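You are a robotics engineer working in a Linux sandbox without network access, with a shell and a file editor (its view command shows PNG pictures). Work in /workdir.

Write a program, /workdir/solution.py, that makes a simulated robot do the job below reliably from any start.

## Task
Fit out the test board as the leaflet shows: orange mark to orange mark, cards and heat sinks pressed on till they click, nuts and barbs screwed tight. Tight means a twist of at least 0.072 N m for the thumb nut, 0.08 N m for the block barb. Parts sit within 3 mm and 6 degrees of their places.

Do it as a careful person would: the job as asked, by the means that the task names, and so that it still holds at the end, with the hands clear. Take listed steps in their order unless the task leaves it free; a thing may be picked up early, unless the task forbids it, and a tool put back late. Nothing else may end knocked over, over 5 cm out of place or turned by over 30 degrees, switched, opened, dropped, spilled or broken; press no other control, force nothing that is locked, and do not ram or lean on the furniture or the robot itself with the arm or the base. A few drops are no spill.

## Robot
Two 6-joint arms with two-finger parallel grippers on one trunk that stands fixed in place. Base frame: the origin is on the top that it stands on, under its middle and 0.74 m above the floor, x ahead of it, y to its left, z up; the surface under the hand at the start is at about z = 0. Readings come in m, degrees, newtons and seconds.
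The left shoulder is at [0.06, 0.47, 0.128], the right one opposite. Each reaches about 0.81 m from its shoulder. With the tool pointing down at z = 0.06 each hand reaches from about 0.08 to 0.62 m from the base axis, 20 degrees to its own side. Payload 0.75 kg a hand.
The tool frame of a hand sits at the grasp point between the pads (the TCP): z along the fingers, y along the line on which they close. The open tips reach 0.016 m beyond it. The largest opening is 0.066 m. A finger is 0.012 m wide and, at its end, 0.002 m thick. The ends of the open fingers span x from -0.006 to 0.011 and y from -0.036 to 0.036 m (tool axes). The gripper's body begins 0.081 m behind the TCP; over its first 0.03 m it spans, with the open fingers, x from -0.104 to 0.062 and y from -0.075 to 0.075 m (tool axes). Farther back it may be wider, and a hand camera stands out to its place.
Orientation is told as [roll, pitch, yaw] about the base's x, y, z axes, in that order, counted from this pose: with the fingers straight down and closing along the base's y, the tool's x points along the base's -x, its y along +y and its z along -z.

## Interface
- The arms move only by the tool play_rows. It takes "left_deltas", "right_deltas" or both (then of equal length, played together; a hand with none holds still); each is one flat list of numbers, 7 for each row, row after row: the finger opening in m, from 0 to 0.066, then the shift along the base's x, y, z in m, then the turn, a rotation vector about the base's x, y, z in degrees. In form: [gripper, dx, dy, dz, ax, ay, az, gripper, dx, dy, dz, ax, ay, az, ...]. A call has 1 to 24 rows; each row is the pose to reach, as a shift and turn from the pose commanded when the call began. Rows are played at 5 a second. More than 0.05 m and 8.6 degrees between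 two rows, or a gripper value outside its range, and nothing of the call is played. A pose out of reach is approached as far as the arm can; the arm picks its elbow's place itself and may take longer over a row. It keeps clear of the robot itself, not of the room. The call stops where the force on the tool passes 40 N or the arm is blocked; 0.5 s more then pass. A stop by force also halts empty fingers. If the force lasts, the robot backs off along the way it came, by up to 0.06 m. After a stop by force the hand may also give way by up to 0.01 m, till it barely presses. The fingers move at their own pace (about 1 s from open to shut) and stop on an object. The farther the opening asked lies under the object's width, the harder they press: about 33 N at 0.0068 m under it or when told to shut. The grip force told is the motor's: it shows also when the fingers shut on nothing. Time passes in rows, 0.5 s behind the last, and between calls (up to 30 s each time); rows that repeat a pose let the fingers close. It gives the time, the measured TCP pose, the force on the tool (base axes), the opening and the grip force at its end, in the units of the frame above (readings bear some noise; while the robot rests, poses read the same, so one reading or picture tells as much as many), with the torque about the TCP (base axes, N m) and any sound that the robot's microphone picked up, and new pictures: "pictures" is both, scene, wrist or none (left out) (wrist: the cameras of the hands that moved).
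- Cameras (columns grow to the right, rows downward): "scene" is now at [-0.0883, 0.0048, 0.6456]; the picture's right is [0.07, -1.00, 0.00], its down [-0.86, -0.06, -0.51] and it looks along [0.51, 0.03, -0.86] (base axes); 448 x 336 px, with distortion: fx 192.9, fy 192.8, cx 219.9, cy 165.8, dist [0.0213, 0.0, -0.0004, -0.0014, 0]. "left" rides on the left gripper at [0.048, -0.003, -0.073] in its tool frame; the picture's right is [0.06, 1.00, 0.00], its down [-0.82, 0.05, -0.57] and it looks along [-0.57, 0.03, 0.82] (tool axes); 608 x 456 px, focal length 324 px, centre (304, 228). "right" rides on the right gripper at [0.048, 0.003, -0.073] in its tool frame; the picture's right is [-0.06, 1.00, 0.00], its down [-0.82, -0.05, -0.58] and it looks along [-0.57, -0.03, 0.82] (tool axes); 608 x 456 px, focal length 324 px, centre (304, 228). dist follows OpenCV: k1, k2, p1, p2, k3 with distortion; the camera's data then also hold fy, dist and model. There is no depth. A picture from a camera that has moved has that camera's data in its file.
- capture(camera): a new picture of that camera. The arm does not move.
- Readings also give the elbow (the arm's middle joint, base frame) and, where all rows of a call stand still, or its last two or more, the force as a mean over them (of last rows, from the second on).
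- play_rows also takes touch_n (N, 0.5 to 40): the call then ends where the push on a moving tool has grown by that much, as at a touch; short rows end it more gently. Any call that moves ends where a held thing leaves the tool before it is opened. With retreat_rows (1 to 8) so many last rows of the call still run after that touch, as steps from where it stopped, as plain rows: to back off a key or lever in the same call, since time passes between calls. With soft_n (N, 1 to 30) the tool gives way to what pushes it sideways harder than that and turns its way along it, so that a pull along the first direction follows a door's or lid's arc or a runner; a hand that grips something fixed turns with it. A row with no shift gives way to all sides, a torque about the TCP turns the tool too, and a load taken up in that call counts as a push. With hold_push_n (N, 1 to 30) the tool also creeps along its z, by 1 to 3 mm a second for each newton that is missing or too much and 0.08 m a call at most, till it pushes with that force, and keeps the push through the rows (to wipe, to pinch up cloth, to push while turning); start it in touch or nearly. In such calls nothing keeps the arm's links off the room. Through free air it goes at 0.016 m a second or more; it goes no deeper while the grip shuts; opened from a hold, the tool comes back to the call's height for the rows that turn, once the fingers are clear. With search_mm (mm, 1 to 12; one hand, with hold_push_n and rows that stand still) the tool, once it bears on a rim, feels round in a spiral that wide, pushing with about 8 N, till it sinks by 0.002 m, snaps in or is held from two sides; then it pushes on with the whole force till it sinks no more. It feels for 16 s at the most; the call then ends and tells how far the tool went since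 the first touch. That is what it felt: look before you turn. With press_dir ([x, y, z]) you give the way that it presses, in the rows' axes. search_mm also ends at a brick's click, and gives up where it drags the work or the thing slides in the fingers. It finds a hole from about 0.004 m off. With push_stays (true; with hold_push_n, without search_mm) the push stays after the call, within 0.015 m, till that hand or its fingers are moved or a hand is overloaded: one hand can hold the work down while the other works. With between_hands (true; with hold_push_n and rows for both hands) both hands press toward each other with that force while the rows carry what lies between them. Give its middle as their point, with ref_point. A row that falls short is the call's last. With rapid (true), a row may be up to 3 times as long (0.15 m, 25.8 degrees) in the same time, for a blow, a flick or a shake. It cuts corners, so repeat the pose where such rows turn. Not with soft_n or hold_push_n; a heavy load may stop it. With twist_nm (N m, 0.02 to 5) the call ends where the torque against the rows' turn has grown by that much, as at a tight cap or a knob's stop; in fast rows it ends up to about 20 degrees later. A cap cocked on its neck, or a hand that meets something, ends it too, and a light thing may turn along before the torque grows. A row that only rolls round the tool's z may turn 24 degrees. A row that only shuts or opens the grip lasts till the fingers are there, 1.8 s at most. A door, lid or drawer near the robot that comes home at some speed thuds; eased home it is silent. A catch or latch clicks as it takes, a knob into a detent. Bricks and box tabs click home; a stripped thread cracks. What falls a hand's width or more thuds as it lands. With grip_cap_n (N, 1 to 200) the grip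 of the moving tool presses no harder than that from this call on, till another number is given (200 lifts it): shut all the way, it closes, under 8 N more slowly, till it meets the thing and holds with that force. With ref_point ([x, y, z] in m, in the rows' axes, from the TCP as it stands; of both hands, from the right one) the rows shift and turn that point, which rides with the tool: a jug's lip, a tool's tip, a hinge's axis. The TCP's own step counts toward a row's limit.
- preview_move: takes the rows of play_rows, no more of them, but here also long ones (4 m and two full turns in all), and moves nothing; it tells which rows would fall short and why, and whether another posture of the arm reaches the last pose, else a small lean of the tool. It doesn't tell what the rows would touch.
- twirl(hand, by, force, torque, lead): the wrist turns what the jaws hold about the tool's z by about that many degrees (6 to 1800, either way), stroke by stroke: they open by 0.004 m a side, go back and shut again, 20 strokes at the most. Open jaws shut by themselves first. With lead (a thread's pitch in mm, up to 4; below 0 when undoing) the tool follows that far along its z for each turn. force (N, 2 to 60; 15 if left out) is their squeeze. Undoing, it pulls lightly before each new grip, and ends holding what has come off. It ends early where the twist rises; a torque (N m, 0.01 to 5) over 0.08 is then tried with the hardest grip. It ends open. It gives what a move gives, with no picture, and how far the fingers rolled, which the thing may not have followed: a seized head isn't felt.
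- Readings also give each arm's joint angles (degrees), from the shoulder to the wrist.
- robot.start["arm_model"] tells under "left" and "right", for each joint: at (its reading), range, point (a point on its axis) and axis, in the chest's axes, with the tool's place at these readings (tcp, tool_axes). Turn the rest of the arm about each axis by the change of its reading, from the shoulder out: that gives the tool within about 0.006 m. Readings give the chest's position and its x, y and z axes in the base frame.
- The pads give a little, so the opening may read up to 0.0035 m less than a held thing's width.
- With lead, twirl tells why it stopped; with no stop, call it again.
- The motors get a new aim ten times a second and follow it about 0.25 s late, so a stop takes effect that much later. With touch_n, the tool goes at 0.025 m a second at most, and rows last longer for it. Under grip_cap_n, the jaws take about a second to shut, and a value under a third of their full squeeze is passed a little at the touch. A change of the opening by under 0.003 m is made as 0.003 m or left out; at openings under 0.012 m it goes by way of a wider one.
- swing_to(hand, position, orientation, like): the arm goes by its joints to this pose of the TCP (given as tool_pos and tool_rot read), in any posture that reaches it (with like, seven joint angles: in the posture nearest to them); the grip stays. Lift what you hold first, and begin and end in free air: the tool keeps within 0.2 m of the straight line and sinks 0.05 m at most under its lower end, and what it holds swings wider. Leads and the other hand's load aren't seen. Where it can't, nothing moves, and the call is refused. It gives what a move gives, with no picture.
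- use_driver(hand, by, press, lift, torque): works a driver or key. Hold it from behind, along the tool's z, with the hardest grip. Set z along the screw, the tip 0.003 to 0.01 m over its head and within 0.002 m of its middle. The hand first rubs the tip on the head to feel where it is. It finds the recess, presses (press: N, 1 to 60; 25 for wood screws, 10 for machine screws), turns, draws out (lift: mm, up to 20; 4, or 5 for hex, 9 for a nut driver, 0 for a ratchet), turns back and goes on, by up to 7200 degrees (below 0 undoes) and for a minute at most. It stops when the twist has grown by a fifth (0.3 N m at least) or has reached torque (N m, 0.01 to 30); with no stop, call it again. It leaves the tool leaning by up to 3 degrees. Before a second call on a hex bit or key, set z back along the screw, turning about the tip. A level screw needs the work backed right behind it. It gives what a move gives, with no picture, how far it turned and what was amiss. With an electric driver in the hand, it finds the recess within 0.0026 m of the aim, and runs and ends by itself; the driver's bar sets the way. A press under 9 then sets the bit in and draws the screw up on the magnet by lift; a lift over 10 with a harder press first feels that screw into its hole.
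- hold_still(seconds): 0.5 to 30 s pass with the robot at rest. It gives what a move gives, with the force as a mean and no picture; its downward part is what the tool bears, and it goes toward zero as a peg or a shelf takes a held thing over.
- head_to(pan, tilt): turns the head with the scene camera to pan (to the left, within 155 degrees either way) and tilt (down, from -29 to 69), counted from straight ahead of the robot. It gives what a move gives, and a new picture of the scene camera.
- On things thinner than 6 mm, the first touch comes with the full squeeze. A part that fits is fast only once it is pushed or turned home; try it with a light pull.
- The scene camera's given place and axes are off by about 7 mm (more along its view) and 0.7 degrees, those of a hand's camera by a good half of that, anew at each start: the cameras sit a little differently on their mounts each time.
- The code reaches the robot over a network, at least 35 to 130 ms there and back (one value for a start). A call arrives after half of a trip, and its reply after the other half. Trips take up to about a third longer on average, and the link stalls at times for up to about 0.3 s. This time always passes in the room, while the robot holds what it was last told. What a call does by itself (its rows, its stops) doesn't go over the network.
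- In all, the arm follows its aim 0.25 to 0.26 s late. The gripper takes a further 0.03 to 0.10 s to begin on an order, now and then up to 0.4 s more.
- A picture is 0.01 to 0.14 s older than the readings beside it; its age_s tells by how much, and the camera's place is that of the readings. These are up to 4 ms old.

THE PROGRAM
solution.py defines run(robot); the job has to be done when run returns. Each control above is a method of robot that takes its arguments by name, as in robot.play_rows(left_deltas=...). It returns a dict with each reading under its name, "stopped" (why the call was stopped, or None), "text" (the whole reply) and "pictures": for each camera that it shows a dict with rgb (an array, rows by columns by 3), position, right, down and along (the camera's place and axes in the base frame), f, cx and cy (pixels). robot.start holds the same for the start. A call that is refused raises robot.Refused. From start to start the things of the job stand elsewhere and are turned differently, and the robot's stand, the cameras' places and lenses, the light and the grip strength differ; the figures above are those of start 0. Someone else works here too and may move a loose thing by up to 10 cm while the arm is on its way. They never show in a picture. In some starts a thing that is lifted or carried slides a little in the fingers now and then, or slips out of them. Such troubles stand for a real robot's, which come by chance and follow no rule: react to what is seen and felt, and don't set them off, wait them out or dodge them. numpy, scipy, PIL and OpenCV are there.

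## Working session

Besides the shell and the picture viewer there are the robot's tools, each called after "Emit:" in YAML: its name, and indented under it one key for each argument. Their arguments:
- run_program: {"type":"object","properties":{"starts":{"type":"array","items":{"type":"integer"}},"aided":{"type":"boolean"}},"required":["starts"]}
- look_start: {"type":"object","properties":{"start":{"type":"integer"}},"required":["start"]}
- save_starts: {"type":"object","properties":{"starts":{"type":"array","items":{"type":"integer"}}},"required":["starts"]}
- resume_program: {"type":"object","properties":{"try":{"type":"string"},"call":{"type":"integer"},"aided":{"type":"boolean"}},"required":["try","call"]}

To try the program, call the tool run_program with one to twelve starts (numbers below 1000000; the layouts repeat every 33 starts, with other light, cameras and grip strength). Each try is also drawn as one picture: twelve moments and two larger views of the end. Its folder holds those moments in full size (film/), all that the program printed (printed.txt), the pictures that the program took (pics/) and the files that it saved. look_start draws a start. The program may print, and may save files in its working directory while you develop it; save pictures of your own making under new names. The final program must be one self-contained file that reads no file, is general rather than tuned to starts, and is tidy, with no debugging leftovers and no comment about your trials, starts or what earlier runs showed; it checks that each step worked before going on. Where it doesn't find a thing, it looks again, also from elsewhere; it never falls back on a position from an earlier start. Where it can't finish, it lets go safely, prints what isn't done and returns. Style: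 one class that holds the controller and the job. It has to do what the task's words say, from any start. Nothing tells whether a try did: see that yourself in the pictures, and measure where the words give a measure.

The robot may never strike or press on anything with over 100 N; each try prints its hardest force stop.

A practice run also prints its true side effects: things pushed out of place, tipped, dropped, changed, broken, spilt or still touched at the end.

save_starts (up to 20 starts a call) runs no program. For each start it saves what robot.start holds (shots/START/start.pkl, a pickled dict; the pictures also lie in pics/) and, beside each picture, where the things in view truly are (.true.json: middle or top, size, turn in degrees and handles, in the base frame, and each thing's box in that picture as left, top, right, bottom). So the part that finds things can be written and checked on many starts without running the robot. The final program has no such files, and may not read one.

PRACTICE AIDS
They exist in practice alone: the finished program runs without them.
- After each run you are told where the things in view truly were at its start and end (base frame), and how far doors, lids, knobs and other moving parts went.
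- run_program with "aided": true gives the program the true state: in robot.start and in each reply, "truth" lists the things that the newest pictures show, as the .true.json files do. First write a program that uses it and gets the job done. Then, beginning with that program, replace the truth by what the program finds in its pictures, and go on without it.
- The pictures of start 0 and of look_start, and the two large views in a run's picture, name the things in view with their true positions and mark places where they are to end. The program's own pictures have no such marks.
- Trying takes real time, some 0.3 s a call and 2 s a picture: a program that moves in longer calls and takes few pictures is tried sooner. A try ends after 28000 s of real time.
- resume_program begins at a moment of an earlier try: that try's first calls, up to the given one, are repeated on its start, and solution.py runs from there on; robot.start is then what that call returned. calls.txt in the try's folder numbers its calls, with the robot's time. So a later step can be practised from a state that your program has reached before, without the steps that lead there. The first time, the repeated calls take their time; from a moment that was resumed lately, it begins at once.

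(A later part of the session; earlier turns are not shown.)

Emit:
run_program:
  starts: [87,90,84,113,96,83,92,94,86]
  aided: true

```text
start 87: the program ran to its end; ended at 602 s after 411 calls; force stops 0; side effects: none; picture: runs/034_start87/film.png
truly, at the start (base frame, m): processor middle [0.321, -0.206, 0.011], turned 6.0 degrees; water block middle [0.465, -0.265, 0.014], turned -103.0 degrees; mounting spring middle [0.498, 0.059, 0.009], turned 66.0 degrees; mounting spring middle [0.201, -0.231, 0.009], turned -54.0 degrees; mounting spring middle [0.382, -0.104, 0.014], turned -77.0 degrees; narrow heat sink middle [0.398, 0.51, 0.007], turned -48.0 degrees; long heat sink middle [0.503, 0.338, 0.007], turned 79.0 degrees; square heat sink middle [0.101, 0.168, 0.008], turned 91.0 degrees; thumb nut middle [0.132, -0.27, 0.008], turned -47.0 degrees; thumb nut middle [0.13, 0.04, 0.008], turned 149.0 degrees; thumb nut middle [0.369, -0.139, 0.008], turned -93.0 degrees; thumb nut middle [0.26, -0.265, 0.012], turned 15.0 degrees; block barb middle [0.148, -0.013, 0.01], turned -159.0 degrees; block barb middle [0.422, -0.17, 0.01], turned -72.0 degrees; memory stick middle [0.295, 0.308, 0.022], turned -90.0 degrees; memory stick middle [0.295, 0.276, 0.022], turned -90.0 degrees
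truly, at the end (base frame, m): processor middle [0.321, -0.206, 0.011], turned 6.0 degrees; water block middle [0.465, -0.265, 0.014], turned -103.0 degrees; mounting spring middle [0.498, 0.059, 0.009], turned 66.0 degrees; mounting spring middle [0.201, -0.231, 0.009], turned -54.0 degrees; narrow heat sink middle [0.398, 0.51, 0.007], turned -48.0 degrees; long heat sink middle [0.503, 0.338, 0.007], turned 79.0 degrees; square heat sink middle [0.101, 0.168, 0.008], turned 91.0 degrees; thumb nut middle [0.132, -0.27, 0.008], turned -47.0 degrees; thumb nut middle [0.13, 0.04, 0.008], turned 149.0 degrees; thumb nut middle [0.369, -0.139, 0.008], turned -93.0 degrees; thumb nut middle [0.26, -0.265, 0.012], turned 15.0 degrees; block barb middle [0.148, -0.013, 0.01], turned -159.0 degrees; block barb middle [0.422, -0.17, 0.01], turned -72.0 degrees; memory stick middle [0.303, 0.127, 0.035], turned -90.0 degrees; memory stick middle [0.303, -0.077, 0.035], turned -90.0 degrees; memory stick middle [0.303, 0.103, 0.035], turned -90.0 degrees

start 90: the program ran to its end; ended at 330 s after 246 calls; force stops 0; side effects: none; picture: runs/034_start90/film.png
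truly, at the start (base frame, m): processor middle [0.265, -0.137, 0.01], turned -18.0 degrees; water block middle [0.408, -0.217, 0.014], turned -85.0 degrees; mounting spring middle [0.44, 0.067, 0.009], turned 13.0 degrees; mounting spring middle [0.129, -0.25, 0.009], turned -67.0 degrees; narrow heat sink middle [0.34, 0.494, 0.007], turned -113.0 degrees; long heat sink middle [0.485, 0.434, 0.007], turned -31.0 degrees; square heat sink middle [0.433, 0.255, 0.008], turned 6.0 degrees; thumb nut middle [0.445, 0.21, 0.008], turned -166.0 degrees; thumb nut middle [0.1, 0.146, 0.008], turned 68.0 degrees; thumb nut middle [0.021, -0.11, 0.008], turned -111.0 degrees; thumb nut middle [0.431, -0.016, 0.008], turned 128.0 degrees; block barb middle [0.099, -0.028, 0.01], turned -148.0 degrees; block barb middle [0.351, -0.123, 0.01], turned -107.0 degrees; memory stick middle [0.245, 0.358, 0.022], turned -90.0 degrees; memory stick middle [0.245, 0.326, 0.022], turned -90.0 degrees; memory stick middle [0.245, 0.294, 0.022], turned 90.0 degrees
truly, at the end (base frame, m): processor middle [0.265, -0.137, 0.01], turned -18.0 degrees; water block middle [0.408, -0.217, 0.014], turned -85.0 degrees; mounting spring middle [0.44, 0.067, 0.009], turned 13.0 degrees; mounting spring middle [0.129, -0.25, 0.009], turned -67.0 degrees; narrow heat sink middle [0.34, 0.494, 0.007], turned -113.0 degrees; long heat sink middle [0.485, 0.434, 0.007], turned -31.0 degrees; square heat sink middle [0.433, 0.255, 0.008], turned 6.0 degrees; thumb nut middle [0.445, 0.21, 0.008], turned -166.0 degrees; thumb nut middle [0.1, 0.146, 0.008], turned 68.0 degrees; thumb nut middle [0.021, -0.11, 0.008], turned -111.0 degrees; thumb nut middle [0.431, -0.016, 0.008], turned 128.0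 degrees; block barb middle [0.099, -0.028, 0.01], turned -148.0 degrees; block barb middle [0.351, -0.123, 0.01], turned -107.0 degrees; memory stick middle [0.253, 0.153, 0.035], turned -90.0 degrees; memory stick middle [0.253, 0.177, 0.035], turned -90.0 degrees; memory stick middle [0.253, -0.027, 0.035], turned -90.0 degrees

start 84: the program ran to its end; ended at 101 s after 66 calls; force stops 0; side effects: none; picture: runs/034_start84/film.png
truly, at the start (base frame, m): processor middle [0.317, -0.145, 0.01], turned -8.0 degrees; water block middle [0.417, -0.149, 0.014], turned 172.0 degrees; mounting spring middle [0.126, 0.182, 0.009], turned -53.0 degrees; mounting spring middle [0.268, -0.151, 0.013], turned -69.0 degrees; mounting spring middle [0.391, -0.069, 0.009], turned 3.0 degrees; mounting spring middle [0.244, -0.09, 0.009], turned -144.0 degrees; narrow heat sink middle [0.33, 0.562, 0.007], turned 115.0 degrees; long heat sink middle [0.622, 0.356, 0.007], turned 133.0 degrees; square heat sink middle [0.038, 0.19, 0.008], turned -22.0 degrees; thumb nut middle [0.155, 0.074, 0.008], turned 23.0 degrees; thumb nut middle [0.16, 0.006, 0.008], turned -49.0 degrees; thumb nut middle [0.48, -0.304, 0.008], turned 51.0 degrees; thumb nut middle [0.183, -0.049, 0.008], turned -62.0 degrees; block barb middle [0.138, -0.04, 0.01], turned -175.0 degrees; block barb middle [0.083, -0.188, 0.01], turned -27.0 degrees; memory stick middle [0.295, 0.358, 0.022], turned -90.0 degrees
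truly, at the end (base frame, m): processor middle [0.317, -0.145, 0.01], turned -8.0 degrees; water block middle [0.417, -0.149, 0.014], turned 172.0 degrees; mounting spring middle [0.126, 0.182, 0.009], turned -53.0 degrees; mounting spring middle [0.268, -0.151, 0.013], turned -69.0 degrees; mounting spring middle [0.391, -0.069, 0.009], turned 3.0 degrees; mounting spring middle [0.244, -0.09, 0.009], turned -144.0 degrees; narrow heat sink middle [0.33, 0.562, 0.007], turned 115.0 degrees; long heat sink middle [0.622, 0.356, 0.007], turned 133.0 degrees; square heat sink middle [0.038, 0.19, 0.008], turned -22.0 degrees; thumb nut middle [0.155, 0.074, 0.008], turned 23.0 degrees; thumb nut middle [0.16, 0.006, 0.008], turned -49.0 degrees; thumb nut middle [0.48, -0.304, 0.008], turned 51.0 degrees; thumb nut middle [0.183, -0.049, 0.008], turned -62.0 degrees; block barb middle [0.138, -0.04, 0.01], turned -175.0 degrees; block barb middle [0.083, -0.188, 0.01], turned -27.0 degrees; memory stick middle [0.295, 0.358, 0.022], turned -90.0 degrees

start 113: the program ran to its end; ended at 659 s after 423 calls; force stops 0; side effects: none; picture: runs/034_start113/film.png
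truly, at the start (base frame, m): processor middle [0.322, -0.175, 0.011], turned -6.0 degrees; water block middle [0.425, -0.262, 0.014], turned 109.0 degrees; mounting spring middle [0.057, -0.116, 0.009], turned -55.0 degrees; mounting spring middle [0.48, -0.128, 0.009], turned -31.0 degrees; narrow heat sink middle [0.144, 0.284, 0.007], turned -166.0 degrees; long heat sink middle [0.527, 0.44, 0.007], turned -132.0 degrees; square heat sink middle [0.353, 0.469, 0.008], turned 99.0 degrees; thumb nut middle [0.127, -0.114, 0.008], turned 22.0 degrees; thumb nut middle [0.043, -0.214, 0.008], turned -180.0 degrees; thumb nut middle [0.329, -0.119, 0.008], turned 169.0 degrees; thumb nut middle [0.294, -0.268, 0.012], turned -147.0 degrees; block barb middle [0.405, -0.139, 0.01], turned 156.0 degrees; block barb middle [0.177, -0.327, 0.01], turned 54.0 degrees; memory stick middle [0.295, 0.308, 0.022], turned -90.0 degrees; memory stick middle [0.295, 0.276, 0.022], turned -90.0 degrees; memory stick middle [0.295, 0.244, 0.022], turned 90.0 degrees
truly, at the end (base frame, m): processor middle [0.303, 0.025, 0.02], turned -90.0 degrees; water block middle [0.425, -0.262, 0.014], turned 109.0 degrees; mounting spring middle [0.067, -0.04, 0.009], turned -90.0 degrees; mounting spring middle [0.057, -0.116, 0.009], turned -55.0 degrees; narrow heat sink middle [0.144, 0.284, 0.007], turned -166.0 degrees; long heat sink middle [0.527, 0.44, 0.007], turned -132.0 degrees; square heat sink middle [0.353, 0.469, 0.008], turned 99.0 degrees; thumb nut middle [0.127, -0.114, 0.008], turned 22.0 degrees; thumb nut middle [0.043, -0.214, 0.008], turned -180.0 degrees; thumb nut middle [0.329, -0.119, 0.008], turned 169.0 degrees; thumb nut middle [0.294, -0.268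, 0.012], turned -147.0 degrees; block barb middle [0.405, -0.139, 0.01], turned 156.0 degrees; block barb middle [0.177, -0.327, 0.01], turned 54.0 degrees; memory stick middle [0.303, -0.077, 0.035], turned -90.0 degrees; memory stick middle [0.303, 0.103, 0.035], turned -90.0 degrees; memory stick middle [0.303, -0.053, 0.035], turned -90.0 degrees

start 96: the program ran to its end; ended at 280 s after 176 calls; force stops 0; side effects: none; picture: runs/034_start96/film.png
truly, at the start (base frame, m): processor middle [0.193, -0.233, 0.016], turned 0.0 degrees; water block middle [0.392, -0.206, 0.014], turned 167.0 degrees; mounting spring middle [0.272, -0.32, 0.013], turned 73.0 degrees; mounting spring middle [0.284, -0.286, 0.013], turned -66.0 degrees; mounting spring middle [0.348, -0.296, 0.009], turned 65.0 degrees; mounting spring middle [0.07, -0.023, 0.009], turned 18.0 degrees; narrow heat sink middle [0.226, 0.344, 0.007], turned 162.0 degrees; long heat sink middle [0.429, 0.41, 0.007], turned -146.0 degrees; square heat sink middle [0.484, 0.277, 0.008], turned -68.0 degrees; thumb nut middle [0.117, 0.065, 0.008], turned -154.0 degrees; thumb nut middle [0.087, -0.205, 0.008], turned 62.0 degrees; thumb nut middle [0.138, -0.377, 0.008], turned -109.0 degrees; thumb nut middle [0.152, -0.163, 0.008], turned -74.0 degrees; block barb middle [0.112, -0.293, 0.01], turned 156.0 degrees; block barb middle [0.012, -0.29, 0.01], turned 112.0 degrees; memory stick middle [0.245, 0.258, 0.022], turned -90.0 degrees
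truly, at the end (base frame, m): processor middle [0.193, -0.233, 0.016], turned 0.0 degrees; water block middle [0.253, -0.024, 0.036], turned 90.0 degrees; mounting spring middle [0.272, -0.32, 0.013], turned 73.0 degrees; mounting spring middle [0.284, -0.286, 0.013], turned -66.0 degrees; mounting spring middle [0.07, -0.023, 0.009], turned 18.0 degrees; narrow heat sink middle [0.226, 0.344, 0.007], turned 162.0 degrees; long heat sink middle [0.429, 0.41, 0.007], turned -146.0 degrees; square heat sink middle [0.484, 0.277, 0.008], turned -68.0 degrees; thumb nut middle [0.117, 0.065, 0.008], turned -154.0 degrees; thumb nut middle [0.087, -0.205, 0.008], turned 62.0 degrees; thumb nut middle [0.138, -0.377, 0.008], turned -109.0 degrees; thumb nut middle [0.297, -0.065, 0.055], turned 8.0 degrees; block barb middle [0.112, -0.293, 0.01], turned 156.0 degrees; block barb middle [0.012, -0.29, 0.01], turned 112.0 degrees; memory stick middle [0.245, 0.258, 0.022], turned -90.0 degrees; memory stick middle [0.245, 0.226, 0.022], turned -90.0 degrees

start 83: the program ran to its end; ended at 324 s after 192 calls; force stops 0; side effects: none; picture: runs/034_start83/film.png
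truly, at the start (base frame, m): processor middle [0.253, -0.229, 0.011], turned -17.0 degrees; water block middle [0.533, -0.29, 0.014], turned 152.0 degrees; mounting spring middle [0.092, -0.304, 0.009], turned -96.0 degrees; mounting spring middle [0.472, -0.005, 0.009], turned 0.0 degrees; mounting spring middle [0.419, -0.214, 0.009], turned -24.0 degrees; mounting spring middle [0.329, -0.247, 0.013], turned -52.0 degrees; narrow heat sink middle [0.189, 0.384, 0.007], turned 25.0 degrees; long heat sink middle [0.093, 0.149, 0.007], turned 62.0 degrees; square heat sink middle [0.165, 0.163, 0.008], turned -69.0 degrees; thumb nut middle [0.236, -0.106, 0.013], turned 171.0 degrees; thumb nut middle [0.326, -0.32, 0.012], turned -161.0 degrees; thumb nut middle [0.431, -0.117, 0.008], turned -104.0 degrees; thumb nut middle [0.135, -0.084, 0.008], turned -16.0 degrees; block barb middle [0.307, -0.167, 0.014], turned -165.0 degrees; block barb middle [0.367, -0.132, 0.014], turned -90.0 degrees; memory stick middle [0.295, 0.308, 0.022], turned -90.0 degrees
truly, at the end (base frame, m): processor middle [0.253, -0.229, 0.011], turned -17.0 degrees; water block middle [0.304, 0.025, 0.036], turned 90.0 degrees; mounting spring middle [0.092, -0.304, 0.009], turned -96.0 degrees; mounting spring middle [0.472, -0.005, 0.009], turned 0.0 degrees; narrow heat sink middle [0.189, 0.384, 0.007], turned 25.0 degrees; long heat sink middle [0.093, 0.149, 0.007], turned 62.0 degrees; square heat sink middle [0.165, 0.163, 0.008], turned -69.0 degrees; thumb nut middle [0.236, -0.106, 0.013], turned 171.0 degrees; thumb nut middle [0.326, -0.32, 0.012], turned -161.0 degrees; thumb nut middle [0.259, -0.015, 0.055], turned -6.0 degrees; thumb nut middle [0.135, -0.084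, 0.008], turned -16.0 degrees; block barb middle [0.307, -0.167, 0.014], turned -165.0 degrees; block barb middle [0.367, -0.132, 0.014], turned -90.0 degrees; memory stick middle [0.295, 0.308, 0.022], turned -90.0 degrees; memory stick middle [0.295, 0.276, 0.022], turned -90.0 degrees; memory stick middle [0.295, 0.244, 0.022], turned 90.0 degrees

start 92: the program ran to its end; ended at 483 s after 282 calls; force stops 0; side effects: none; picture: runs/034_start92/film.png
truly, at the start (base frame, m): processor middle [0.241, 0.005, 0.016], turned -4.0 degrees; water block middle [0.452, -0.041, 0.014], turned -88.0 degrees; mounting spring middle [0.135, 0.01, 0.009], turned 101.0 degrees; narrow heat sink middle [0.587, 0.491, 0.007], turned 58.0 degrees; long heat sink middle [0.394, 0.656, 0.007], turned 109.0 degrees; square heat sink middle [0.131, 0.596, 0.008], turned 148.0 degrees; thumb nut middle [0.446, 0.044, 0.008], turned 155.0 degrees; thumb nut middle [0.199, -0.054, 0.008], turned -94.0 degrees; thumb nut middle [0.162, 0.205, 0.008], turned 125.0 degrees; thumb nut middle [0.193, 0.11, 0.008], turned -94.0 degrees; block barb middle [0.356, 0.083, 0.013], turned -93.0 degrees; block barb middle [0.151, -0.05, 0.01], turned 162.0 degrees; memory stick middle [0.295, 0.508, 0.022], turned -90.0 degrees; memory stick middle [0.295, 0.476, 0.022], turned -90.0 degrees; memory stick middle [0.295, 0.444, 0.022], turned 90.0 degrees; memory stick middle [0.295, 0.412, 0.022], turned -90.0 degrees
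truly, at the end (base frame, m): processor middle [0.241, 0.005, 0.016], turned -4.0 degrees; water block middle [0.303, 0.225, 0.036], turned 89.0 degrees; mounting spring middle [0.253, 0.353, 0.014], turned -121.0 degrees; mounting spring middle [0.135, 0.01, 0.009], turned 101.0 degrees; narrow heat sink middle [0.587, 0.491, 0.007], turned 58.0 degrees; long heat sink middle [0.394, 0.656, 0.007], turned 109.0 degrees; square heat sink middle [0.131, 0.596, 0.008], turned 148.0 degrees; thumb nut middle [0.446, 0.044, 0.008], turned 155.0 degrees; thumb nut middle [0.199, -0.054, 0.008], turned -94.0 degrees; thumb nut middle [0.162, 0.205, 0.008], turned 125.0 degrees; thumb nut middle [0.193, 0.11, 0.008], turned -94.0 degrees; block barb middle [0.404, -0.09, 0.014], turned 128.0 degrees; block barb middle [0.303, 0.203, 0.06], turned 124.0 degrees; memory stick middle [0.295, 0.508, 0.022], turned -90.0 degrees; memory stick middle [0.295, 0.476, 0.022], turned -90.0 degrees; memory stick middle [0.295, 0.444, 0.022], turned 90.0 degrees

start 94: the program ran to its end; ended at 423 s after 295 calls; force stops 0; side effects: none; picture: runs/034_start94/film.png
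truly, at the start (base frame, m): processor middle [0.192, -0.271, 0.01], turned -8.0 degrees; water block middle [0.041, -0.174, 0.014], turned 151.0 degrees; mounting spring middle [0.331, -0.176, 0.006], turned -14.0 degrees; mounting spring middle [0.502, -0.292, 0.009], turned 25.0 degrees; narrow heat sink middle [0.469, 0.324, 0.007], turned -21.0 degrees; long heat sink middle [0.504, 0.225, 0.007], turned -163.0 degrees; square heat sink middle [0.084, 0.308, 0.008], turned -141.0 degrees; thumb nut middle [0.105, 0.013, 0.008], turned 42.0 degrees; thumb nut middle [0.381, -0.281, 0.008], turned 45.0 degrees; thumb nut middle [0.4, -0.362, 0.008], turned -169.0 degrees; thumb nut middle [0.446, -0.185, 0.008], turned -122.0 degrees; block barb middle [0.392, -0.197, 0.01], turned 46.0 degrees; block barb middle [0.463, -0.367, 0.01], turned 80.0 degrees; memory stick middle [0.245, 0.258, 0.022], turned -90.0 degrees; memory stick middle [0.245, 0.226, 0.022], turned -90.0 degrees; memory stick middle [0.245, 0.194, 0.022], turned 90.0 degrees
truly, at the end (base frame, m): processor middle [0.253, -0.025, 0.02], turned -90.0 degrees; water block middle [0.041, -0.174, 0.014], turned 151.0 degrees; mounting spring middle [0.331, -0.176, 0.006], turned -14.0 degrees; narrow heat sink middle [0.469, 0.324, 0.007], turned -21.0 degrees; long heat sink middle [0.345, 0.02, 0.023], turned 90.0 degrees; square heat sink middle [0.345, -0.073, 0.024], turned -90.0 degrees; thumb nut middle [0.105, 0.013, 0.008], turned 42.0 degrees; thumb nut middle [0.381, -0.281, 0.008], turned 45.0 degrees; thumb nut middle [0.4, -0.362, 0.008], turned -169.0 degrees; thumb nut middle [0.446, -0.185, 0.008], turned -122.0 degrees; block barb middle [0.392, -0.197, 0.01], turned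 46.0 degrees; block barb middle [0.463, -0.367, 0.01], turned 80.0 degrees; memory stick middle [0.245, 0.258, 0.022], turned -90.0 degrees; memory stick middle [0.245, 0.226, 0.022], turned -90.0 degrees; memory stick middle [0.245, 0.194, 0.022], turned 90.0 degrees; memory stick middle [0.245, 0.162, 0.022], turned -90.0 degrees

start 86: the program ran to its end; ended at 690 s after 380 calls; force stops 0; side effects: none; picture: runs/034_start86/film.png
truly, at the start (base frame, m): processor middle [0.244, -0.208, 0.013], turned 3.0 degrees; water block middle [0.495, -0.258, 0.014], turned -91.0 degrees; mounting spring middle [0.078, 0.034, 0.009], turned 64.0 degrees; mounting spring middle [0.292, -0.222, 0.013], turned -61.0 degrees; mounting spring middle [0.164, -0.286, 0.009], turned -177.0 degrees; mounting spring middle [0.454, -0.142, 0.009], turned 28.0 degrees; narrow heat sink middle [0.221, 0.44, 0.007], turned 67.0 degrees; long heat sink middle [0.096, 0.309, 0.007], turned 11.0 degrees; square heat sink middle [0.313, 0.433, 0.008], turned 51.0 degrees; thumb nut middle [0.166, -0.009, 0.008], turned -46.0 degrees; thumb nut middle [0.082, -0.163, 0.008], turned 91.0 degrees; thumb nut middle [0.317, -0.137, 0.008], turned 93.0 degrees; thumb nut middle [0.201, -0.138, 0.008], turned 78.0 degrees; block barb middle [0.086, -0.071, 0.01], turned 167.0 degrees; block barb middle [0.404, -0.17, 0.01], turned 64.0 degrees; memory stick middle [0.295, 0.308, 0.022], turned -90.0 degrees
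truly, at the end (base frame, m): processor middle [0.244, -0.208, 0.013], turned 3.0 degrees; water block middle [0.303, 0.025, 0.036], turned 91.0 degrees; mounting spring middle [0.078, 0.034, 0.009], turned 64.0 degrees; mounting spring middle [0.164, -0.286, 0.009], turned -177.0 degrees; mounting spring middle [0.454, -0.142, 0.009], turned 28.0 degrees; narrow heat sink middle [0.221, 0.44, 0.007], turned 67.0 degrees; long heat sink middle [0.096, 0.309, 0.007], turned 11.0 degrees; square heat sink middle [0.313, 0.433, 0.008], turned 51.0 degrees; thumb nut middle [0.166, -0.009, 0.008], turned -46.0 degrees; thumb nut middle [0.082, -0.163, 0.008], turned 91.0 degrees; thumb nut middle [0.317, -0.137, 0.008], turned 93.0 degrees; thumb nut middle [0.201, -0.138, 0.008], turned 78.0 degrees; block barb middle [0.303, 0.003, 0.06], turned -136.0 degrees; block barb middle [0.404, -0.17, 0.01], turned 64.0 degrees; memory stick middle [0.295, 0.308, 0.022], turned -90.0 degrees; memory stick middle [0.295, 0.276, 0.022], turned -90.0 degrees
```

```bash
cd /workdir; cp final_A.py solution.py; for s in 87 90 84 113; do echo "#### $s"; grep -n "=====\|FORCED\|Setback\|inspected\|perched\|Askew\|Fitted\|heard\|Trace\|Error\|take \|true \[.*tilt\|stopped" runs/034_start$s/out.txt | cut -c1-210; done
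```

```text
#### 87
2:===== memory stick t 6.0
4:   8 examined 0.57 [0.0 0.0 0.3 | 0.0 0.0 0.0] 0.02 left memory stick at [ -8.6 218.7  22.1] up [-0.  0.  1.] true [ -8. 219.  22.] yaw 90.0 tilt 0 1.23
5:     take memory stick left 1 lean 0 w 6.8 fits True
27:     35 play_rows heard: snap  
29:    51 s  Fitted: memory stick.
30:===== memory stick t 50.6
32:  46 examined 0.54 [0.0 0.0 -0.1 | 0.0 0.0 0.0] 0.01 left memory stick at [ -7.7 283.2  22.2] up [0.01 0.   1.  ] true [ -8. 283.  22.] yaw -90.0 tilt 0 1.27
33:     take memory stick left 0 lean 0 w 6.8 fits True
55:     76 play_rows heard: snap  
57:FORCED TILT [-2.7  6.2  1.1]
58:   109 s  Fitted: memory stick.
59:===== memory stick t 109.2
61:  88 examined 0.53 [0.0 0.0 0.0 | 0.0 0.0 0.0] 0.52 left memory stick at [ -9.2 187.   24.8] up [-0.  0.  1.] true [ -8. 187.  22.] yaw -90.0 tilt 0 1.24
62:     take memory stick left 1 lean 0 w 6.8 fits True
71:     take memory stick right 34 lean 54 w 6.8 fits False
80:     take memory stick left 6 lean 93 w 6.8 fits True
104:     158 play_rows heard: snap  
106:   230 s  Fitted: memory stick.
107:===== memory stick t 230.3
109: 169 examined 0.57 [0.0 0.0 -0.9 | 0.0 0.0 0.0] 1.03 left memory stick at [ -7.9 251.   22.3] up [-0.01 -0.    1.  ] true [ -8. 251.  22.] yaw -90.0 tilt 0 1.25
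110:     take memory stick left 7 lean 15 w 6.8 fits True
119:     take memory stick right 64 lean 29 w 6.8 fits False
128:     take memory stick left 7 lean 18 w 6.8 fits True
152:     243 play_rows heard: snap  
154:   358 s  Fitted: memory stick.
155: 254 inspected [0.3 -4.7 0.7 | 14.9 0.8 -0.1] 0.69 14.91  
156:        true [ 0. 97. 36.] yaw -90.0 tilt 16
157: 258 inspected [0.2 -4.7 0.6 | 15.1 0.7 -0.1] 0.68 14.99  
158:        true [ 0. 97. 36.] yaw -90.0 tilt 16
159: 263 inspected [0.5 -0.7 0.1 | 1.3 -0.6 0.0] 0.71 1.80  
160:        true [   0. -102.   35.] yaw -90.0 tilt 1
161: 267 inspected [0.0 -0.2 -0.3 | 1.9 1.1 0.2] 0.70 1.33  
162:        true [   0. -102.   35.] yaw -90.0 tilt 1
163: 272 inspected [0.4 -0.6 0.2 | 12.2 -0.3 0.2] 0.69 7.12  
164:        true [ 0. 97. 36.] yaw -90.0 tilt 16
165: 276 inspected [0.2 -2.1 -0.6 | 8.5 0.2 -0.0] 0.68 7.55  
166:        true [ 0. 97. 36.] yaw -90.0 tilt 16
167:   401 s  Askew: memory stick.
168:   401 s  Askew: memory stick.
169:===== memory stick t 400.6
171: 280 examined 0.73 [0.0 0.0 0.0 | 0.0 0.0 0.0] 13.35 left memory stick at [ 0.3 97.4 35.6] up [-0.01  0.27  0.96] true [ 0. 97. 36.] yaw -90.0 tilt 16 1.13
172:     take memory stick left IMPROVISED skew 1 span 8 lean 16 w 6.8 fits False
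177:     289 play_rows heard: pop  
182:     take memory stick right 80 lean 79 w 36 fits False
191:     take memory stick left 0 lean 83 w 6.8 fits True
213:     346 play_rows heard: snap  
215:   512 s  Fitted: memory stick.
216:===== memory stick t 511.5
218: 357 examined 0.66 [0.0 0.0 0.0 | 0.0 0.0 0.0] 0.01 left memory stick at [ 0.  77.4 34.5] up [-0.01  0.23  0.97] true [ 0. 76. 35.] yaw -90.0 tilt 8 1.07
219:     take memory stick left 1 lean 13 w 6.8 fits True
224:     365 play_rows heard: pop  
243:     385 play_rows heard: snap  
245:   566 s  Fitted: memory stick.
246: 396 inspected [0.5 -0.3 0.5 | 0.7 0.7 -0.1] 0.68 1.35  
247:        true [  0. 102.  35.] yaw -90.0 tilt 1
248: 401 inspected [0.3 -0.7 -0.5 | 0.8 0.2 0.2] 0.69 1.62  
249:        true [  0. 102.  35.] yaw -90.0 tilt 1
250: 405 inspected [0.5 -0.2 0.1 | 1.2 -0.4 0.2] 0.68 1.12  
251:        true [  0. 102.  35.] yaw -90.0 tilt 1
252: 410 inspected [0.3 -0.3 -0.1 | 1.7 0.4 -0.0] 0.68 1.47  
253:        true [  0. 102.  35.] yaw -90.0 tilt 1
#### 90
2:===== memory stick t 6.7
4:   8 examined 0.61 [0.0 0.0 0.5 | 0.0 0.0 0.0] 0.01 left memory stick at [ -7.5 283.3  22.1] up [0. 0. 1.] true [ -8. 283.  22.] yaw -90.0 tilt 0 1.33
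5:     take memory stick left 0 lean 0 w 6.8 fits True
26:     37 play_rows heard: snap  
28:FORCED TILT [ 2.8 -3.4 -1.5]
29:    56 s  Fitted: memory stick.
30:===== memory stick t 55.7
32:  49 examined 0.59 [0.0 0.0 -0.4 | 0.0 0.0 0.0] 0.00 left memory stick at [ -7.9 251.2  22.3] up [-0.01  0.    1.  ] true [ -8. 251.  22.] yaw -90.0 tilt 0 1.30
33:     take memory stick left 0 lean 0 w 6.8 fits True
56:     78 play_rows heard: snap  
58:   106 s  Fitted: memory stick.
59:===== memory stick t 106.5
61:  89 examined 0.58 [0.0 0.0 -0.7 | 0.0 0.0 0.0] 0.09 left memory stick at [ -7.9 187.   22.4] up [-0.01  0.    1.  ] true [ -8. 187.  22.] yaw -90.0 tilt 0 1.31
62:     take memory stick left 0 lean 0 w 6.8 fits True
85:     120 play_rows heard: snap  
87:   162 s  Fitted: memory stick.
88:===== memory stick t 161.6
90: 130 examined 0.59 [0.0 0.0 -0.5 | 0.0 0.0 0.0] 0.12 left memory stick at [ -8.1 219.   22.3] up [-0.01 -0.    1.  ] true [  0. 102.  35.] yaw -90.0 tilt 1 1.33
91:     take memory stick left 0 lean 0 w 6.8 fits True
113:     159 play_rows heard: snap  
115:   218 s  Fitted: memory stick.
116: 169 inspected [0.1 -0.2 -0.1 | 0.9 0.8 0.2] 0.72 0.89  
117:        true [   0. -102.   35.] yaw -90.0 tilt 1
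118: 173 inspected [0.5 -0.3 0.5 | 1.2 0.9 0.0] 0.73 1.71  
119:        true [ 0. 80. 35.] yaw -90.0 tilt 5
120: 179 inspected [0.3 0.1 0.3 | 0.5 0.8 -0.1] 0.71 0.92  
121:        true [  0. 102.  35.] yaw -90.0 tilt 1
122: 183 inspected [0.4 1.6 0.1 | -4.5 -0.1 -0.1] 0.76 4.84  
123:        true [ 0. 80. 35.] yaw -90.0 tilt 5
124: 187 inspected [0.3 1.6 0.3 | -4.4 0.0 -0.0] 0.76 4.80  
125:        true [ 0. 80. 35.] yaw -90.0 tilt 5
126:   252 s  Askew: memory stick.
127:===== memory stick t 251.5
129: 191 examined 0.66 [0.0 0.0 0.0 | 0.0 0.0 0.0] 0.62 left memory stick at [ 0.  79.7 34.2] up [-0.01 -0.07  1.  ] true [ 0. 80. 35.] yaw -90.0 tilt 5 1.09
130:     take memory stick left 1 lean 4 w 6.8 fits True
135:     200 play_rows heard: pop  
153:     221 play_rows heard: snap  
155:   300 s  Fitted: memory stick.
156: 231 inspected [0.3 -0.1 -0.0 | 0.9 0.3 0.0] 0.72 0.88  
157:        true [   0. -102.   35.] yaw -90.0 tilt 1
158: 235 inspected [0.5 -0.4 0.7 | 1.4 0.5 -0.1] 0.76 1.70  
159:        true [ 0. 78. 35.] yaw -90.0 tilt 1
160: 241 inspected [0.3 0.1 0.2 | 0.7 0.7 0.0] 0.73 0.89  
161:        true [  0. 102.  35.] yaw -90.0 tilt 1
162: 245 inspected [0.6 -0.6 0.4 | -0.1 -0.3 -0.0] 0.71 1.20  
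163:        true [ 0. 78. 35.] yaw -90.0 tilt 1
#### 84
2:===== graphics card t 6.6
5:     take graphics card left 0 lean 1 w 16.5 fits True
10:     16 play_rows stopped in row 9 (left hand): the held thing left the tool; the commanded pose is now the measured one | stopped: stopped in row 9 (left hand): the held thing left the tool; the commanded p
11:    25 s  Setback: stopped in row 9 (left hand): the held thing left the tool; the commanded pose is now the measured one.
13:     take graphics card left 0 lean 39 w 16.5 fits True
31:     53 play_rows heard: snap  
33:FORCED TILT [-23.9  20.5  -1.5]
34:    87 s  Fitted: graphics card.
35:  65 inspected [0.8 0.0 0.7 | -0.1 -1.4 0.1] 0.61 0.09  
#### 113
1: 100 doubtful True mounting spring at [-246.3 -141.4    9. ] up [-0.  0.  1.] true [-246. -141.    9.] yaw -55.0 tilt 0 0.99 0.73 0.29
2: 104 doubtful True block barb at [ 101.8 -163.7    9.7] up [-1. -0.  0.] true [ 102. -164.   10.] yaw 156.0 tilt 90 0.46 0.53 0.79
3: 108 doubtful True block barb at [-126.4 -351.9    9.7] up [-1.  0. -0.] true [-126. -352.   10.] yaw 54.0 tilt 90 0.47 0.45 0.80
4:===== processor t 200.2
7:     take graphics card left IMPROVISED skew 2 span 52 lean 33 w 50.0 fits False
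15: 133 examined 0.78 [0.0 0.0 0.0 | 0.0 0.0 0.0] 0.03 right processor at [  18.5 -200.1   11.3] up [ 0.   -0.26  0.97] true [  19. -200.   11.] yaw -6.0 tilt 16 1.32
16:     take processor right 0 lean 15 w 32.2 fits True
31: 159 verified [-0.3 -0.1 0.1 | 0.7 -0.6 -0.3] 0.69 proud 0.52 processor at [-0.3 -0.1 19.9] up [0.01 0.01 1.  ] true [ 0.  0. 20.] yaw -90.0 tilt 0 
32:   279 s  Fitted: processor.
33:===== memory stick t 279.1
35: 165 examined 0.59 [0.0 0.0 -0.1 | 0.0 0.0 0.0] 0.02 left memory stick at [ -7.6 251.1  22.1] up [-0.  0.  1.] true [ -8. 251.  22.] yaw -90.0 tilt 0 1.22
36:     take memory stick left 0 lean 0 w 6.8 fits True
58:     194 play_rows heard: snap  
60:   330 s  Fitted: memory stick.
61:===== memory stick t 329.6
63: 205 examined 0.57 [0.0 0.0 0.6 | 0.0 0.0 0.0] 0.01 left memory stick at [ -7.8 187.   21.9] up [0. 0. 1.] true [ -8. 219.  22.] yaw 90.0 tilt 0 1.21
64:     take memory stick left 0 lean 0 w 6.8 fits True
87:     234 play_rows heard: snap  
89:   381 s  Fitted: memory stick.
90:===== memory stick t 381.4
92: 245 examined 0.59 [0.0 0.0 0.2 | 0.0 0.0 0.0] 0.33 left memory stick at [ -8.8 219.   22.1] up [ 0. -0.  1.] true [ -8. 283.  22.] yaw -90.0 tilt 0 1.27
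93:     take memory stick left 1 lean 0 w 6.8 fits True
116:     277 play_rows heard: snap  
118:   440 s  Fitted: memory stick.
119:===== memory stick t 439.7
121: 287 examined 0.56 [0.0 0.0 -0.2 | 0.0 0.0 0.0] 0.83 left memory stick at [ -7.6 282.6  21.9] up [-0.  0.  1.] true [ -8. 283.  22.] yaw -90.0 tilt 0 1.26
122:     take memory stick left 7 lean 15 w 6.8 fits True
145:     316 play_rows heard: snap  
147:   493 s  Fitted: memory stick.
148: 327 inspected [0.1 -0.2 0.3 | 1.3 1.4 0.2] 0.62 1.34  
149:        true [   0. -102.   35.] yaw -90.0 tilt 1
150: 332 inspected [0.1 -0.4 -0.3 | 1.1 0.7 0.3] 0.66 1.32  
151:        true [   0. -102.   35.] yaw -90.0 tilt 1
152: 337 inspected [0.2 -0.2 -0.0 | 1.5 0.8 -0.1] 0.66 1.31  
153:        true [ 0. 78. 35.] yaw -90.0 tilt 2
154: 342 inspected [0.2 0.0 -0.4 | 0.5 0.3 -0.0] 0.68 0.49  
155:        true [   0. -102.   35.] yaw -90.0 tilt 1
156:===== graphics card t 532.3
159:     take graphics card left 65 lean 0 w 50 fits False
168:     take graphics card right 9 lean 32 w 16.5 fits True
185:     392 play_rows heard: snap  
187:   611 s  Fitted: graphics card.
188: 402 inspected [0.5 -0.3 0.5 | 0.2 -0.9 0.3] 0.52 0.37  
190: 406 inspected [0.3 -0.1 -0.1 | 1.5 0.6 0.0] 0.64 1.16  
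191:        true [ 0. 78. 35.] yaw -90.0 tilt 2
192: 412 inspected [0.2 -0.5 -0.4 | 1.0 0.2 0.2] 0.70 1.29  
193:        true [   0. -102.   35.] yaw -90.0 tilt 1
194: 417 inspected [0.3 -0.1 0.0 | 1.9 0.7 0.0] 0.65 1.38  
195:        true [ 0. 78. 35.] yaw -90.0 tilt 2
196: 422 inspected [0.1 0.0 -0.3 | 0.6 0.4 0.1] 0.66 0.43  
197:        true [   0. -102.   35.] yaw -90.0 tilt 1
```

```bash
cd /workdir; for s in 96 83 92 94 86; do echo "#### $s"; grep "=====\|FORCED\|Setback\|inspected\|perched\|Askew\|Fitted\|heard\|Trace\|Error\|take \|true \[.*tilt\|search\|not found\|tighten\|verified\|LEFT" runs/034_start$s/out.txt | cut -c1-200; done
```

```text
#### 96
===== water block t 6.7
   8 examined 0.46 [0.0 0.0 -0.2 | 0.0 0.0 0.0] 0.07 right water block at [ 139.3 -181.    14. ] up [-0. -0.  1.] true [ 139. -181.   14.] yaw 167.0 tilt 0 0.95
     take water block right 0 lean 0 w 52.2 fits True
  35 verified [0.2 0.9 0.2 | -0.1 0.0 0.0] 0.49 proud 0.27 water block at [ 0.2  0.9 35.9] up [0. 0. 1.] true [ 0.  1. 36.] yaw 90.0 tilt 0 
===== mounting spring t 47.4
  41 examined 0.54 [0.0 0.0 -0.2 | 0.0 0.0 0.0] 0.00 right mounting spring at [  94.9 -271.2    9. ] up [-0. -0.  1.] true [  95. -271.    9.] yaw 65.0 tilt 0 1.08 0.79 0.27
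     take mounting spring right 17 lean 0 w 12 fits True
  69 verified [0.0 0.8 0.5 | 0.4 -0.6 -0.1] 0.52 proud 0.46 mounting spring at [ 44.  -39.2  38.9] up [0.01 0.01 1.  ] true [ 44. -39.  39.] yaw -151.0 tilt 0 
===== thumb nut t 95.7
  73 examined 0.52 [0.0 0.0 0.3 | 0.0 0.0 0.0] 0.29 right thumb nut at [-101.  -138.6    8. ] up [-0. -0.  1.] true [-101. -138.    8.] yaw -74.0 tilt 0 0.70 1.00 0.41
     take thumb nut right 16 lean 0 w 17.6 fits True
FORCED DROP
   132 s  Setback: forced.
 106 perched 1 0.00  
        true [ 44. -40.  60.] yaw 45.0 tilt 0
 110 verified [0.2 0.2 4.8 | 1.1 0.5 0.1] 0.70 proud 4.78 thumb nut at [ 44.2 -39.8  59.5] up [-0.01  0.02  1.  ] true [ 44. -40.  60.] yaw 45.0 tilt 0 
 165 tighten False 19.62 [ 0.1 -0.  -0.2] [ 0.6 -0.8  0.5] 16.80  
 175 verified [0.3 -0.2 0.7 | -0.1 0.9 -0.0] 0.49 proud 0.74 thumb nut at [ 44.3 -40.2  55.4] up [-0.02 -0.    1.  ] true [ 44. -40.  55.] yaw 8.0 tilt 0 
LEFT [('processor', 1), ('long heat sink', 1), ('square heat sink', 1), ('narrow heat sink', 1), ('mounting spring', 3), ('thumb nut', 3), ('block barb', 2), ('memory stick', 4), ('graphics card', 1)]
#### 83
===== water block t 6.5
   8 examined 0.35 [0.0 0.0 -0.1 | 0.0 0.0 0.0] 0.05 right water block at [ 230.6 -315.7   13.8] up [-0. -0.  1.] true [ 230. -315.   14.] yaw 152.0 tilt 0 0.82
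     take water block right 0 lean 0 w 52.2 fits True
  39 verified [0.6 0.2 0.5 | -0.0 0.3 0.0] 0.46 proud 0.81 water block at [ 0.6  0.2 36.2] up [0.01 0.   1.  ] true [ 1.  0. 36.] yaw 90.0 tilt 0 
===== mounting spring t 58.4
  45 examined 0.65 [0.0 0.0 -0.5 | 0.0 0.0 0.0] 0.00 right mounting spring at [  25.6 -273.2   12.9] up [0. 0. 1.] true [  26. -272.   13.] yaw -52.0 tilt 0 1.26 0.74 0.40
     take mounting spring right 19 lean 0 w 12 fits True
FORCED DROP
   103 s  Setback: forced.
  80 perched 1 0.00  
        true [ 44. -40.  39.] yaw -73.0 tilt 0
  84 verified [-0.2 -0.3 0.9 | 2.0 2.6 -0.0] 0.48 proud 0.89 mounting spring at [ 43.8 -40.3  39.3] up [-0.06  0.01  1.  ] true [ 44. -40.  39.] yaw -73.0 tilt 0 
===== thumb nut t 133.7
  88 examined 0.61 [0.0 0.0 0.0 | 0.0 0.0 0.0] 0.02 right thumb nut at [ 128.1 -142.1    8. ] up [-0. -0.  1.] true [ 128. -142.    8.] yaw -104.0 tilt 0 0.67 1.13 0.33
     take thumb nut right 18 lean 0 w 17.6 fits True
FORCED DROP
   172 s  Setback: forced.
 121 perched 3 0.04  
        true [-44. -40.  60.] yaw -6.0 tilt 0
 125 verified [-0.4 -0.3 4.1 | -0.3 -1.6 -0.1] 0.54 proud 4.13 thumb nut at [-44.4 -40.3  58.8] up [ 0.03 -0.    1.  ] true [-44. -40.  60.] yaw -6.0 tilt 0 
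 181 tighten False 17.50 [ 0.  -0.1 -0.1] [-0.9 -1.8  0.2] 15.60  
 191 verified [-0.0 -0.0 1.0 | 0.3 0.0 0.1] 0.60 proud 0.96 thumb nut at [-44.  -40.   55.7] up [-0.  0.  1.] true [-44. -40.  55.] yaw -6.0 tilt 0 
LEFT [('processor', 1), ('long heat sink', 1), ('square heat sink', 1), ('narrow heat sink', 1), ('mounting spring', 3), ('thumb nut', 3), ('block barb', 2), ('memory stick', 4), ('graphics card', 1)]
#### 92
===== water block t 4.6
   8 examined 0.55 [0.0 0.0 0.4 | 0.0 0.0 0.0] 0.70 left water block at [ 149.2 -266.7   13.9] up [0. 0. 1.] true [ 149. -266.   14.] yaw -88.0 tilt 0 1.06
     take water block left 8 lean 30 w 52.2 fits True
FORCED DROP
    49 s  Setback: forced.
  44 perched 0 0.00  
        true [ 0. -1. 36.] yaw 90.0 tilt 0
  48 verified [0.2 -0.7 0.4 | -0.2 -0.1 -0.1] 0.50 proud 0.72 water block at [ 0.2 -0.7 36.1] up [ 0. -0.  1.] true [ 0. -1. 36.] yaw 90.0 tilt 0 
===== block barb t 69.6
  54 examined 0.51 [0.0 0.0 0.0 | 0.0 0.0 0.0] 11.04 right block barb at [  53.4 -142.3   12.5] up [-0.88 -0.02 -0.47] true [  53. -142.   13.] yaw -93.0 tilt 118 0.48 0.51 0.90
     take block barb right 179 lean 32 w 19.6 fits False
  78 examined 0.48 [0.0 0.0 0.5 | 0.0 0.0 0.0] 9.53 right block barb at [ 115.3 -217.6    9.7] up [-1. -0.  0.] true [ 115. -217.   10.] yaw 74.0 tilt 90 0.45 0.53 0.88
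     take block barb right 336 lean 45 w 19.6 fits False
 108 examined 0.51 [0.0 0.0 0.5 | 0.0 0.0 0.0] 3.47 right block barb at [  19.2 -413.8   14.5] up [ 0. -0.  1.] true [  19. -414.   14.] yaw 88.0 tilt 0 0.46 0.59 1.00
     take block barb right 30 lean 0 w 19.6 fits True
 133 not found block barb at [  90.6 -225.4   14.5] up [0. 0. 1.] true [ 101. -315.   14.] yaw 128.0 tilt 0 0.38 0.36 0.11
   229 s  Setback: the block barb is not where it was.
     search block barb [  90.56 -225.43   14.5 ]
 153 examined 0.44 [0.0 0.0 0.4 | 0.0 0.0 0.0] 12.53 left block barb at [-152.5 -274.9    9.7] up [-1.  0.  0.] true [-152. -275.   10.] yaw 162.0 tilt 90 0.47 0.65 0.82
     take block barb left IMPROVISED skew 0 span 20 lean 33 w 19.6 fits False
 179 examined 0.48 [0.0 0.0 0.6 | 0.0 0.0 0.0] 4.86 left block barb at [266.9 323.1   9.7] up [-1.  0.  0.] true [267. 323.  10.] yaw -19.0 tilt 90 0.46 0.59 0.89
     take block barb left 408 lean 52 w 19.6 fits False
 201 examined 0.55 [0.0 0.0 -0.2 | 0.0 0.0 0.0] 0.00 left block barb at [-10.2 375.5  14.5] up [ 0. -0.  1.] true [-10. 375.  14.] yaw 38.0 tilt 0 0.65 0.68 1.07
     take block barb left 12 lean 0 w 19.6 fits True
FORCED DROP
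   380 s  Setback: forced.
 231 perched 1 0.00  
        true [  0. -22.  64.] yaw 125.0 tilt 0
 235 verified [-0.0 -0.2 3.6 | -0.2 -0.3 -0.0] 0.56 proud 3.64 block barb at [ -0.  -22.2  63.7] up [ 0.01 -0.    1.  ] true [  0. -22.  64.] yaw 125.0 tilt 0 
 271 tighten False 9.20 [ 0.   0.1 -0. ] [ 0.1 -1.1  2.2] 18.50  
 281 verified [-0.4 -0.1 -0.1 | 0.1 0.8 -0.0] 0.57 proud -0.08 block barb at [ -0.4 -22.1  60. ] up [-0.01  0.    1.  ] true [  0. -22.  60.] yaw 124.0 tilt 0 
LEFT [('processor', 1), ('long heat sink', 1), ('square heat sink', 1), ('narrow heat sink', 1), ('mounting spring', 4), ('thumb nut', 4), ('block barb', 1), ('memory stick', 4), ('graphics card', 1)]
#### 94
===== processor t 6.2
   8 examined 0.77 [0.0 0.0 0.0 | 0.0 0.0 0.0] 0.04 right processor at [ -60.7 -246.3   10.1] up [-0.17  0.01  0.99] true [ -61. -246.   10.] yaw -8.0 tilt 10 1.29
     take processor right 0 lean 10 w 32.2 fits True
FORCED DROP
    44 s  Setback: forced.
  46 perched 0 0.03  
        true [ 0.  0. 20.] yaw -90.0 tilt 0
  50 verified [0.3 0.3 -0.1 | 0.5 0.9 0.1] 0.69 proud 0.47 processor at [ 0.3  0.3 19.8] up [-0.02  0.01  1.  ] true [ 0.  0. 20.] yaw -90.0 tilt 0 
===== long heat sink t 67.2
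  54 not found long heat sink at [ 72.1 466.7  10.4] up [-0.99  0.    0.11] true [251. 250.   7.] yaw -163.0 tilt 0 0.45
    74 s  Setback: the long heat sink is not where it was.
     search long heat sink [ 72.15 466.7   10.41]
  70 not found long heat sink at [ 75.6 467.3  11.3] up [-1.    0.06  0.03] true [251. 250.   7.] yaw -163.0 tilt 0 0.37
    98 s  Setback: the long heat sink is not where it was.
     search long heat sink [ 75.56 467.26  11.32]
  85 doubtful False long heat sink at [123.4 481.5   4.6] up [ 0.05 -0.01  1.  ] true [251. 250.   7.] yaw -163.0 tilt 0 0.56
  89 doubtful False long heat sink at [144.2 468.4   2.2] up [0.05 0.   1.  ] true [251. 250.   7.] yaw -163.0 tilt 0 0.52
  93 doubtful False long heat sink at [159.3 464.   10.2] up [ 0.15 -0.22  0.96] true [251. 250.   7.] yaw -163.0 tilt 0 0.50
  97 doubtful False long heat sink at [134.4 472.9   7.4] up [0.02 0.05 1.  ] true [251. 250.   7.] yaw -163.0 tilt 0 0.41
 101 doubtful False long heat sink at [101.4 493.3   7.1] up [-0.01 -0.06  1.  ] true [251. 250.   7.] yaw -163.0 tilt 0 0.46
 105 doubtful False long heat sink at [171.6 455.4   3.6] up [-0.01  0.03  1.  ] true [251. 250.   7.] yaw -163.0 tilt 0 0.52
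 162 examined 0.76 [0.0 0.0 0.2 | 0.0 0.0 0.0] 0.67 left long heat sink at [251.1 250.1   6.5] up [0. 0. 1.] true [251. 250.   7.] yaw -163.0 tilt 0 1.26
     take long heat sink left 8 lean 30 w 22 fits True
FORCED DROP
   276 s  Setback: forced.
 198 examined 0.71 [0.0 0.0 1.1 | 0.0 0.0 0.0] 0.01 left long heat sink at [92.2 44.8 23.1] up [0.01 0.   1.  ] true [92. 45. 25.] yaw 90.0 tilt 0 1.20
     take long heat sink left 0 lean 1 w 22 fits True
     230 play_rows heard: snap  
===== square heat sink t 336.5
 241 examined 0.59 [0.0 0.0 -0.2 | 0.0 0.0 0.0] 5.26 left square heat sink at [-168.7  332.7    7.6] up [ 0. -0.  1.] true [-169.  333.    8.] yaw -141.0 tilt 0 1.07
     take square heat sink left 25 lean 30 w 32 fits False
 264 examined 0.71 [0.0 0.0 0.4 | 0.0 0.0 0.0] 0.38 left square heat sink at [203.  233.2   7.7] up [0.   0.01 1.  ] true [203. 233.   8.] yaw -27.0 tilt 0 1.21
     take square heat sink left 5 lean 15 w 32 fits True
     289 play_rows heard: snap  
LEFT [('narrow heat sink', 1), ('water block', 1), ('mounting spring', 4), ('thumb nut', 4), ('block barb', 2), ('memory stick', 4), ('graphics card', 1)]
#### 86
===== water block t 6.6
     search block barb None
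  56 doubtful False thumb nut at [ -98.5 -189.6   11.3] up [0.98 0.17 0.05] true [-102. -163.    8.] yaw 78.0 tilt 0 0.40 0.47 0.25
  60 doubtful False mounting spring at [ -94.6 -264.8    6.4] up [ 0.92  0.37 -0.15] true [-139. -311.    9.] yaw -177.0 tilt 0 0.33 0.34 0.21
  64 doubtful False thumb nut at [  -6.7 -155.7    7.8] up [-0.96  0.16 -0.24] true [  14. -162.    8.] yaw 93.0 tilt 0 0.49 0.49 0.21
  69 doubtful False thumb nut at [ 92.  174.6  11.2] up [-0.91 -0.01  0.41] true [-137.  -34.    8.] yaw -46.0 tilt 0 0.45 0.46 0.33
  73 doubtful False mounting spring at [ -91.1 -183.3    4.3] up [-0.94 -0.34  0.08] true [ -11. -247.   13.] yaw -61.0 tilt 0 0.42 0.48 0.27
  77 doubtful False block barb at [ -54.4 -210.6   26. ] up [-0.95  0.06 -0.3 ] true [ 101. -195.   10.] yaw 64.0 tilt 90 0.37 0.45 0.39
  81 doubtful False mounting spring at [ -82.8 -253.1    8.2] up [0.96 0.16 0.21] true [ -11. -247.   13.] yaw -61.0 tilt 0 0.34 0.35 0.29
  86 doubtful False thumb nut at [-90.1 132.6   6.8] up [-0.22 -0.17  0.96] true [-137.  -34.    8.] yaw -46.0 tilt 0 0.50 0.50 0.30
  86 doubtful False thumb nut at [-351.9 -403.8   10.7] up [-0.94 -0.23 -0.24] true [-221. -188.    8.] yaw 91.0 tilt 0 0.02 0.04 0.04
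  91 doubtful False mounting spring at [   1.1 -142.6    5.3] up [ 0.98 -0.1   0.15] true [ -11. -247.   13.] yaw -61.0 tilt 0 0.49 0.54 0.22
 142 doubtful True block barb at [ 100.6 -195.7    9.7] up [-1.  0. -0.] true [ 101. -195.   10.] yaw 64.0 tilt 90 0.49 0.49 0.85
     take graphics card left IMPROVISED skew 10 span 54 lean 30 w 50.0 fits False
 169 examined 0.47 [0.0 0.0 0.2 | 0.0 0.0 0.0] 0.05 right water block at [ 192.  -282.8   14. ] up [0. 0. 1.] true [ 192. -283.   14.] yaw -91.0 tilt 0 0.95
     take water block right 1 lean 0 w 52.2 fits True
 201 verified [-0.4 -0.4 0.3 | -0.2 -0.0 -0.1] 0.48 proud 0.52 water block at [-0.4 -0.4 36. ] up [ 0. -0.  1.] true [ 0.  0. 36.] yaw 90.0 tilt 0 
===== block barb t 377.4
 207 examined 0.43 [0.0 0.0 0.7 | 0.0 0.0 0.0] 11.92 right block barb at [-216.7  -96.2    9.7] up [-1.  0.  0.] true [-217.  -96.   10.] yaw 167.0 tilt 90 0.40 0.65 0.89
     take block barb right 372 lean 45 w 19.6 fits False
 231 examined 0.51 [0.0 0.0 0.2 | 0.0 0.0 0.0] 4.88 right block barb at [ 160.3 -241.7    9.7] up [-1.  0. -0.] true [ 160. -242.   10.] yaw -138.0 tilt 90 0.43 0.53 0.93
     take block barb right 408 lean 52 w 19.6 fits False
 253 examined 0.44 [0.0 0.0 0.1 | 0.0 0.0 0.0] 0.02 right block barb at [ 209.7 -352.4   14.5] up [0. 0. 1.] true [ 209. -352.   14.] yaw -40.0 tilt 0 0.53 0.56 0.98
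     take block barb right 32 lean 0 w 19.6 fits True
FORCED DROP
   507 s  Setback: forced.
 288 perched 1 0.01  
        true [  0. -21.  64.] yaw -137.0 tilt 0
 292 verified [0.1 0.9 3.9 | 0.1 -0.1 -0.0] 0.56 proud 3.94 block barb at [  0.1 -21.1  64. ] up [0. 0. 1.] true [  0. -21.  64.] yaw -137.0 tilt 0 
 326 tighten False 3.71 [ 0.1  0.  -0.1] [ 1.8 -2.5  0.7] 18.10  
 336 verified [0.3 0.1 -0.1 | -0.0 -0.4 0.1] 0.56 proud -0.05 block barb at [  0.3 -21.9  60. ] up [ 0.01 -0.    1.  ] true [  0. -22.  60.] yaw -136.0 tilt 0 
===== mounting spring t 613.2
 343 examined 0.58 [0.0 0.0 0.3 | 0.0 0.0 0.0] 0.00 right mounting spring at [ -11.4 -247.    12.9] up [-0.  0.  1.] true [ -11. -247.   13.] yaw -61.0 tilt 0 1.18 0.74 0.44
     take mounting spring right 15 lean 0 w 12 fits True
FORCED DROP
   657 s  Setback: forced.
 375 perched 1 0.00  
        true [ 43. -40.  39.] yaw -66.0 tilt 0
 379 verified [-0.6 -0.0 0.2 | 1.1 -0.8 -0.0] 0.54 proud 0.24 mounting spring at [ 43.4 -40.   38.6] up [0.01 0.02 1.  ] true [ 43. -40.  39.] yaw -66.0 tilt 0 
LEFT [('processor', 1), ('long heat sink', 1), ('square heat sink', 1), ('narrow heat sink', 1), ('mounting spring', 3), ('thumb nut', 4), ('block barb', 1), ('memory stick', 4), ('graphics card', 1)]
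```

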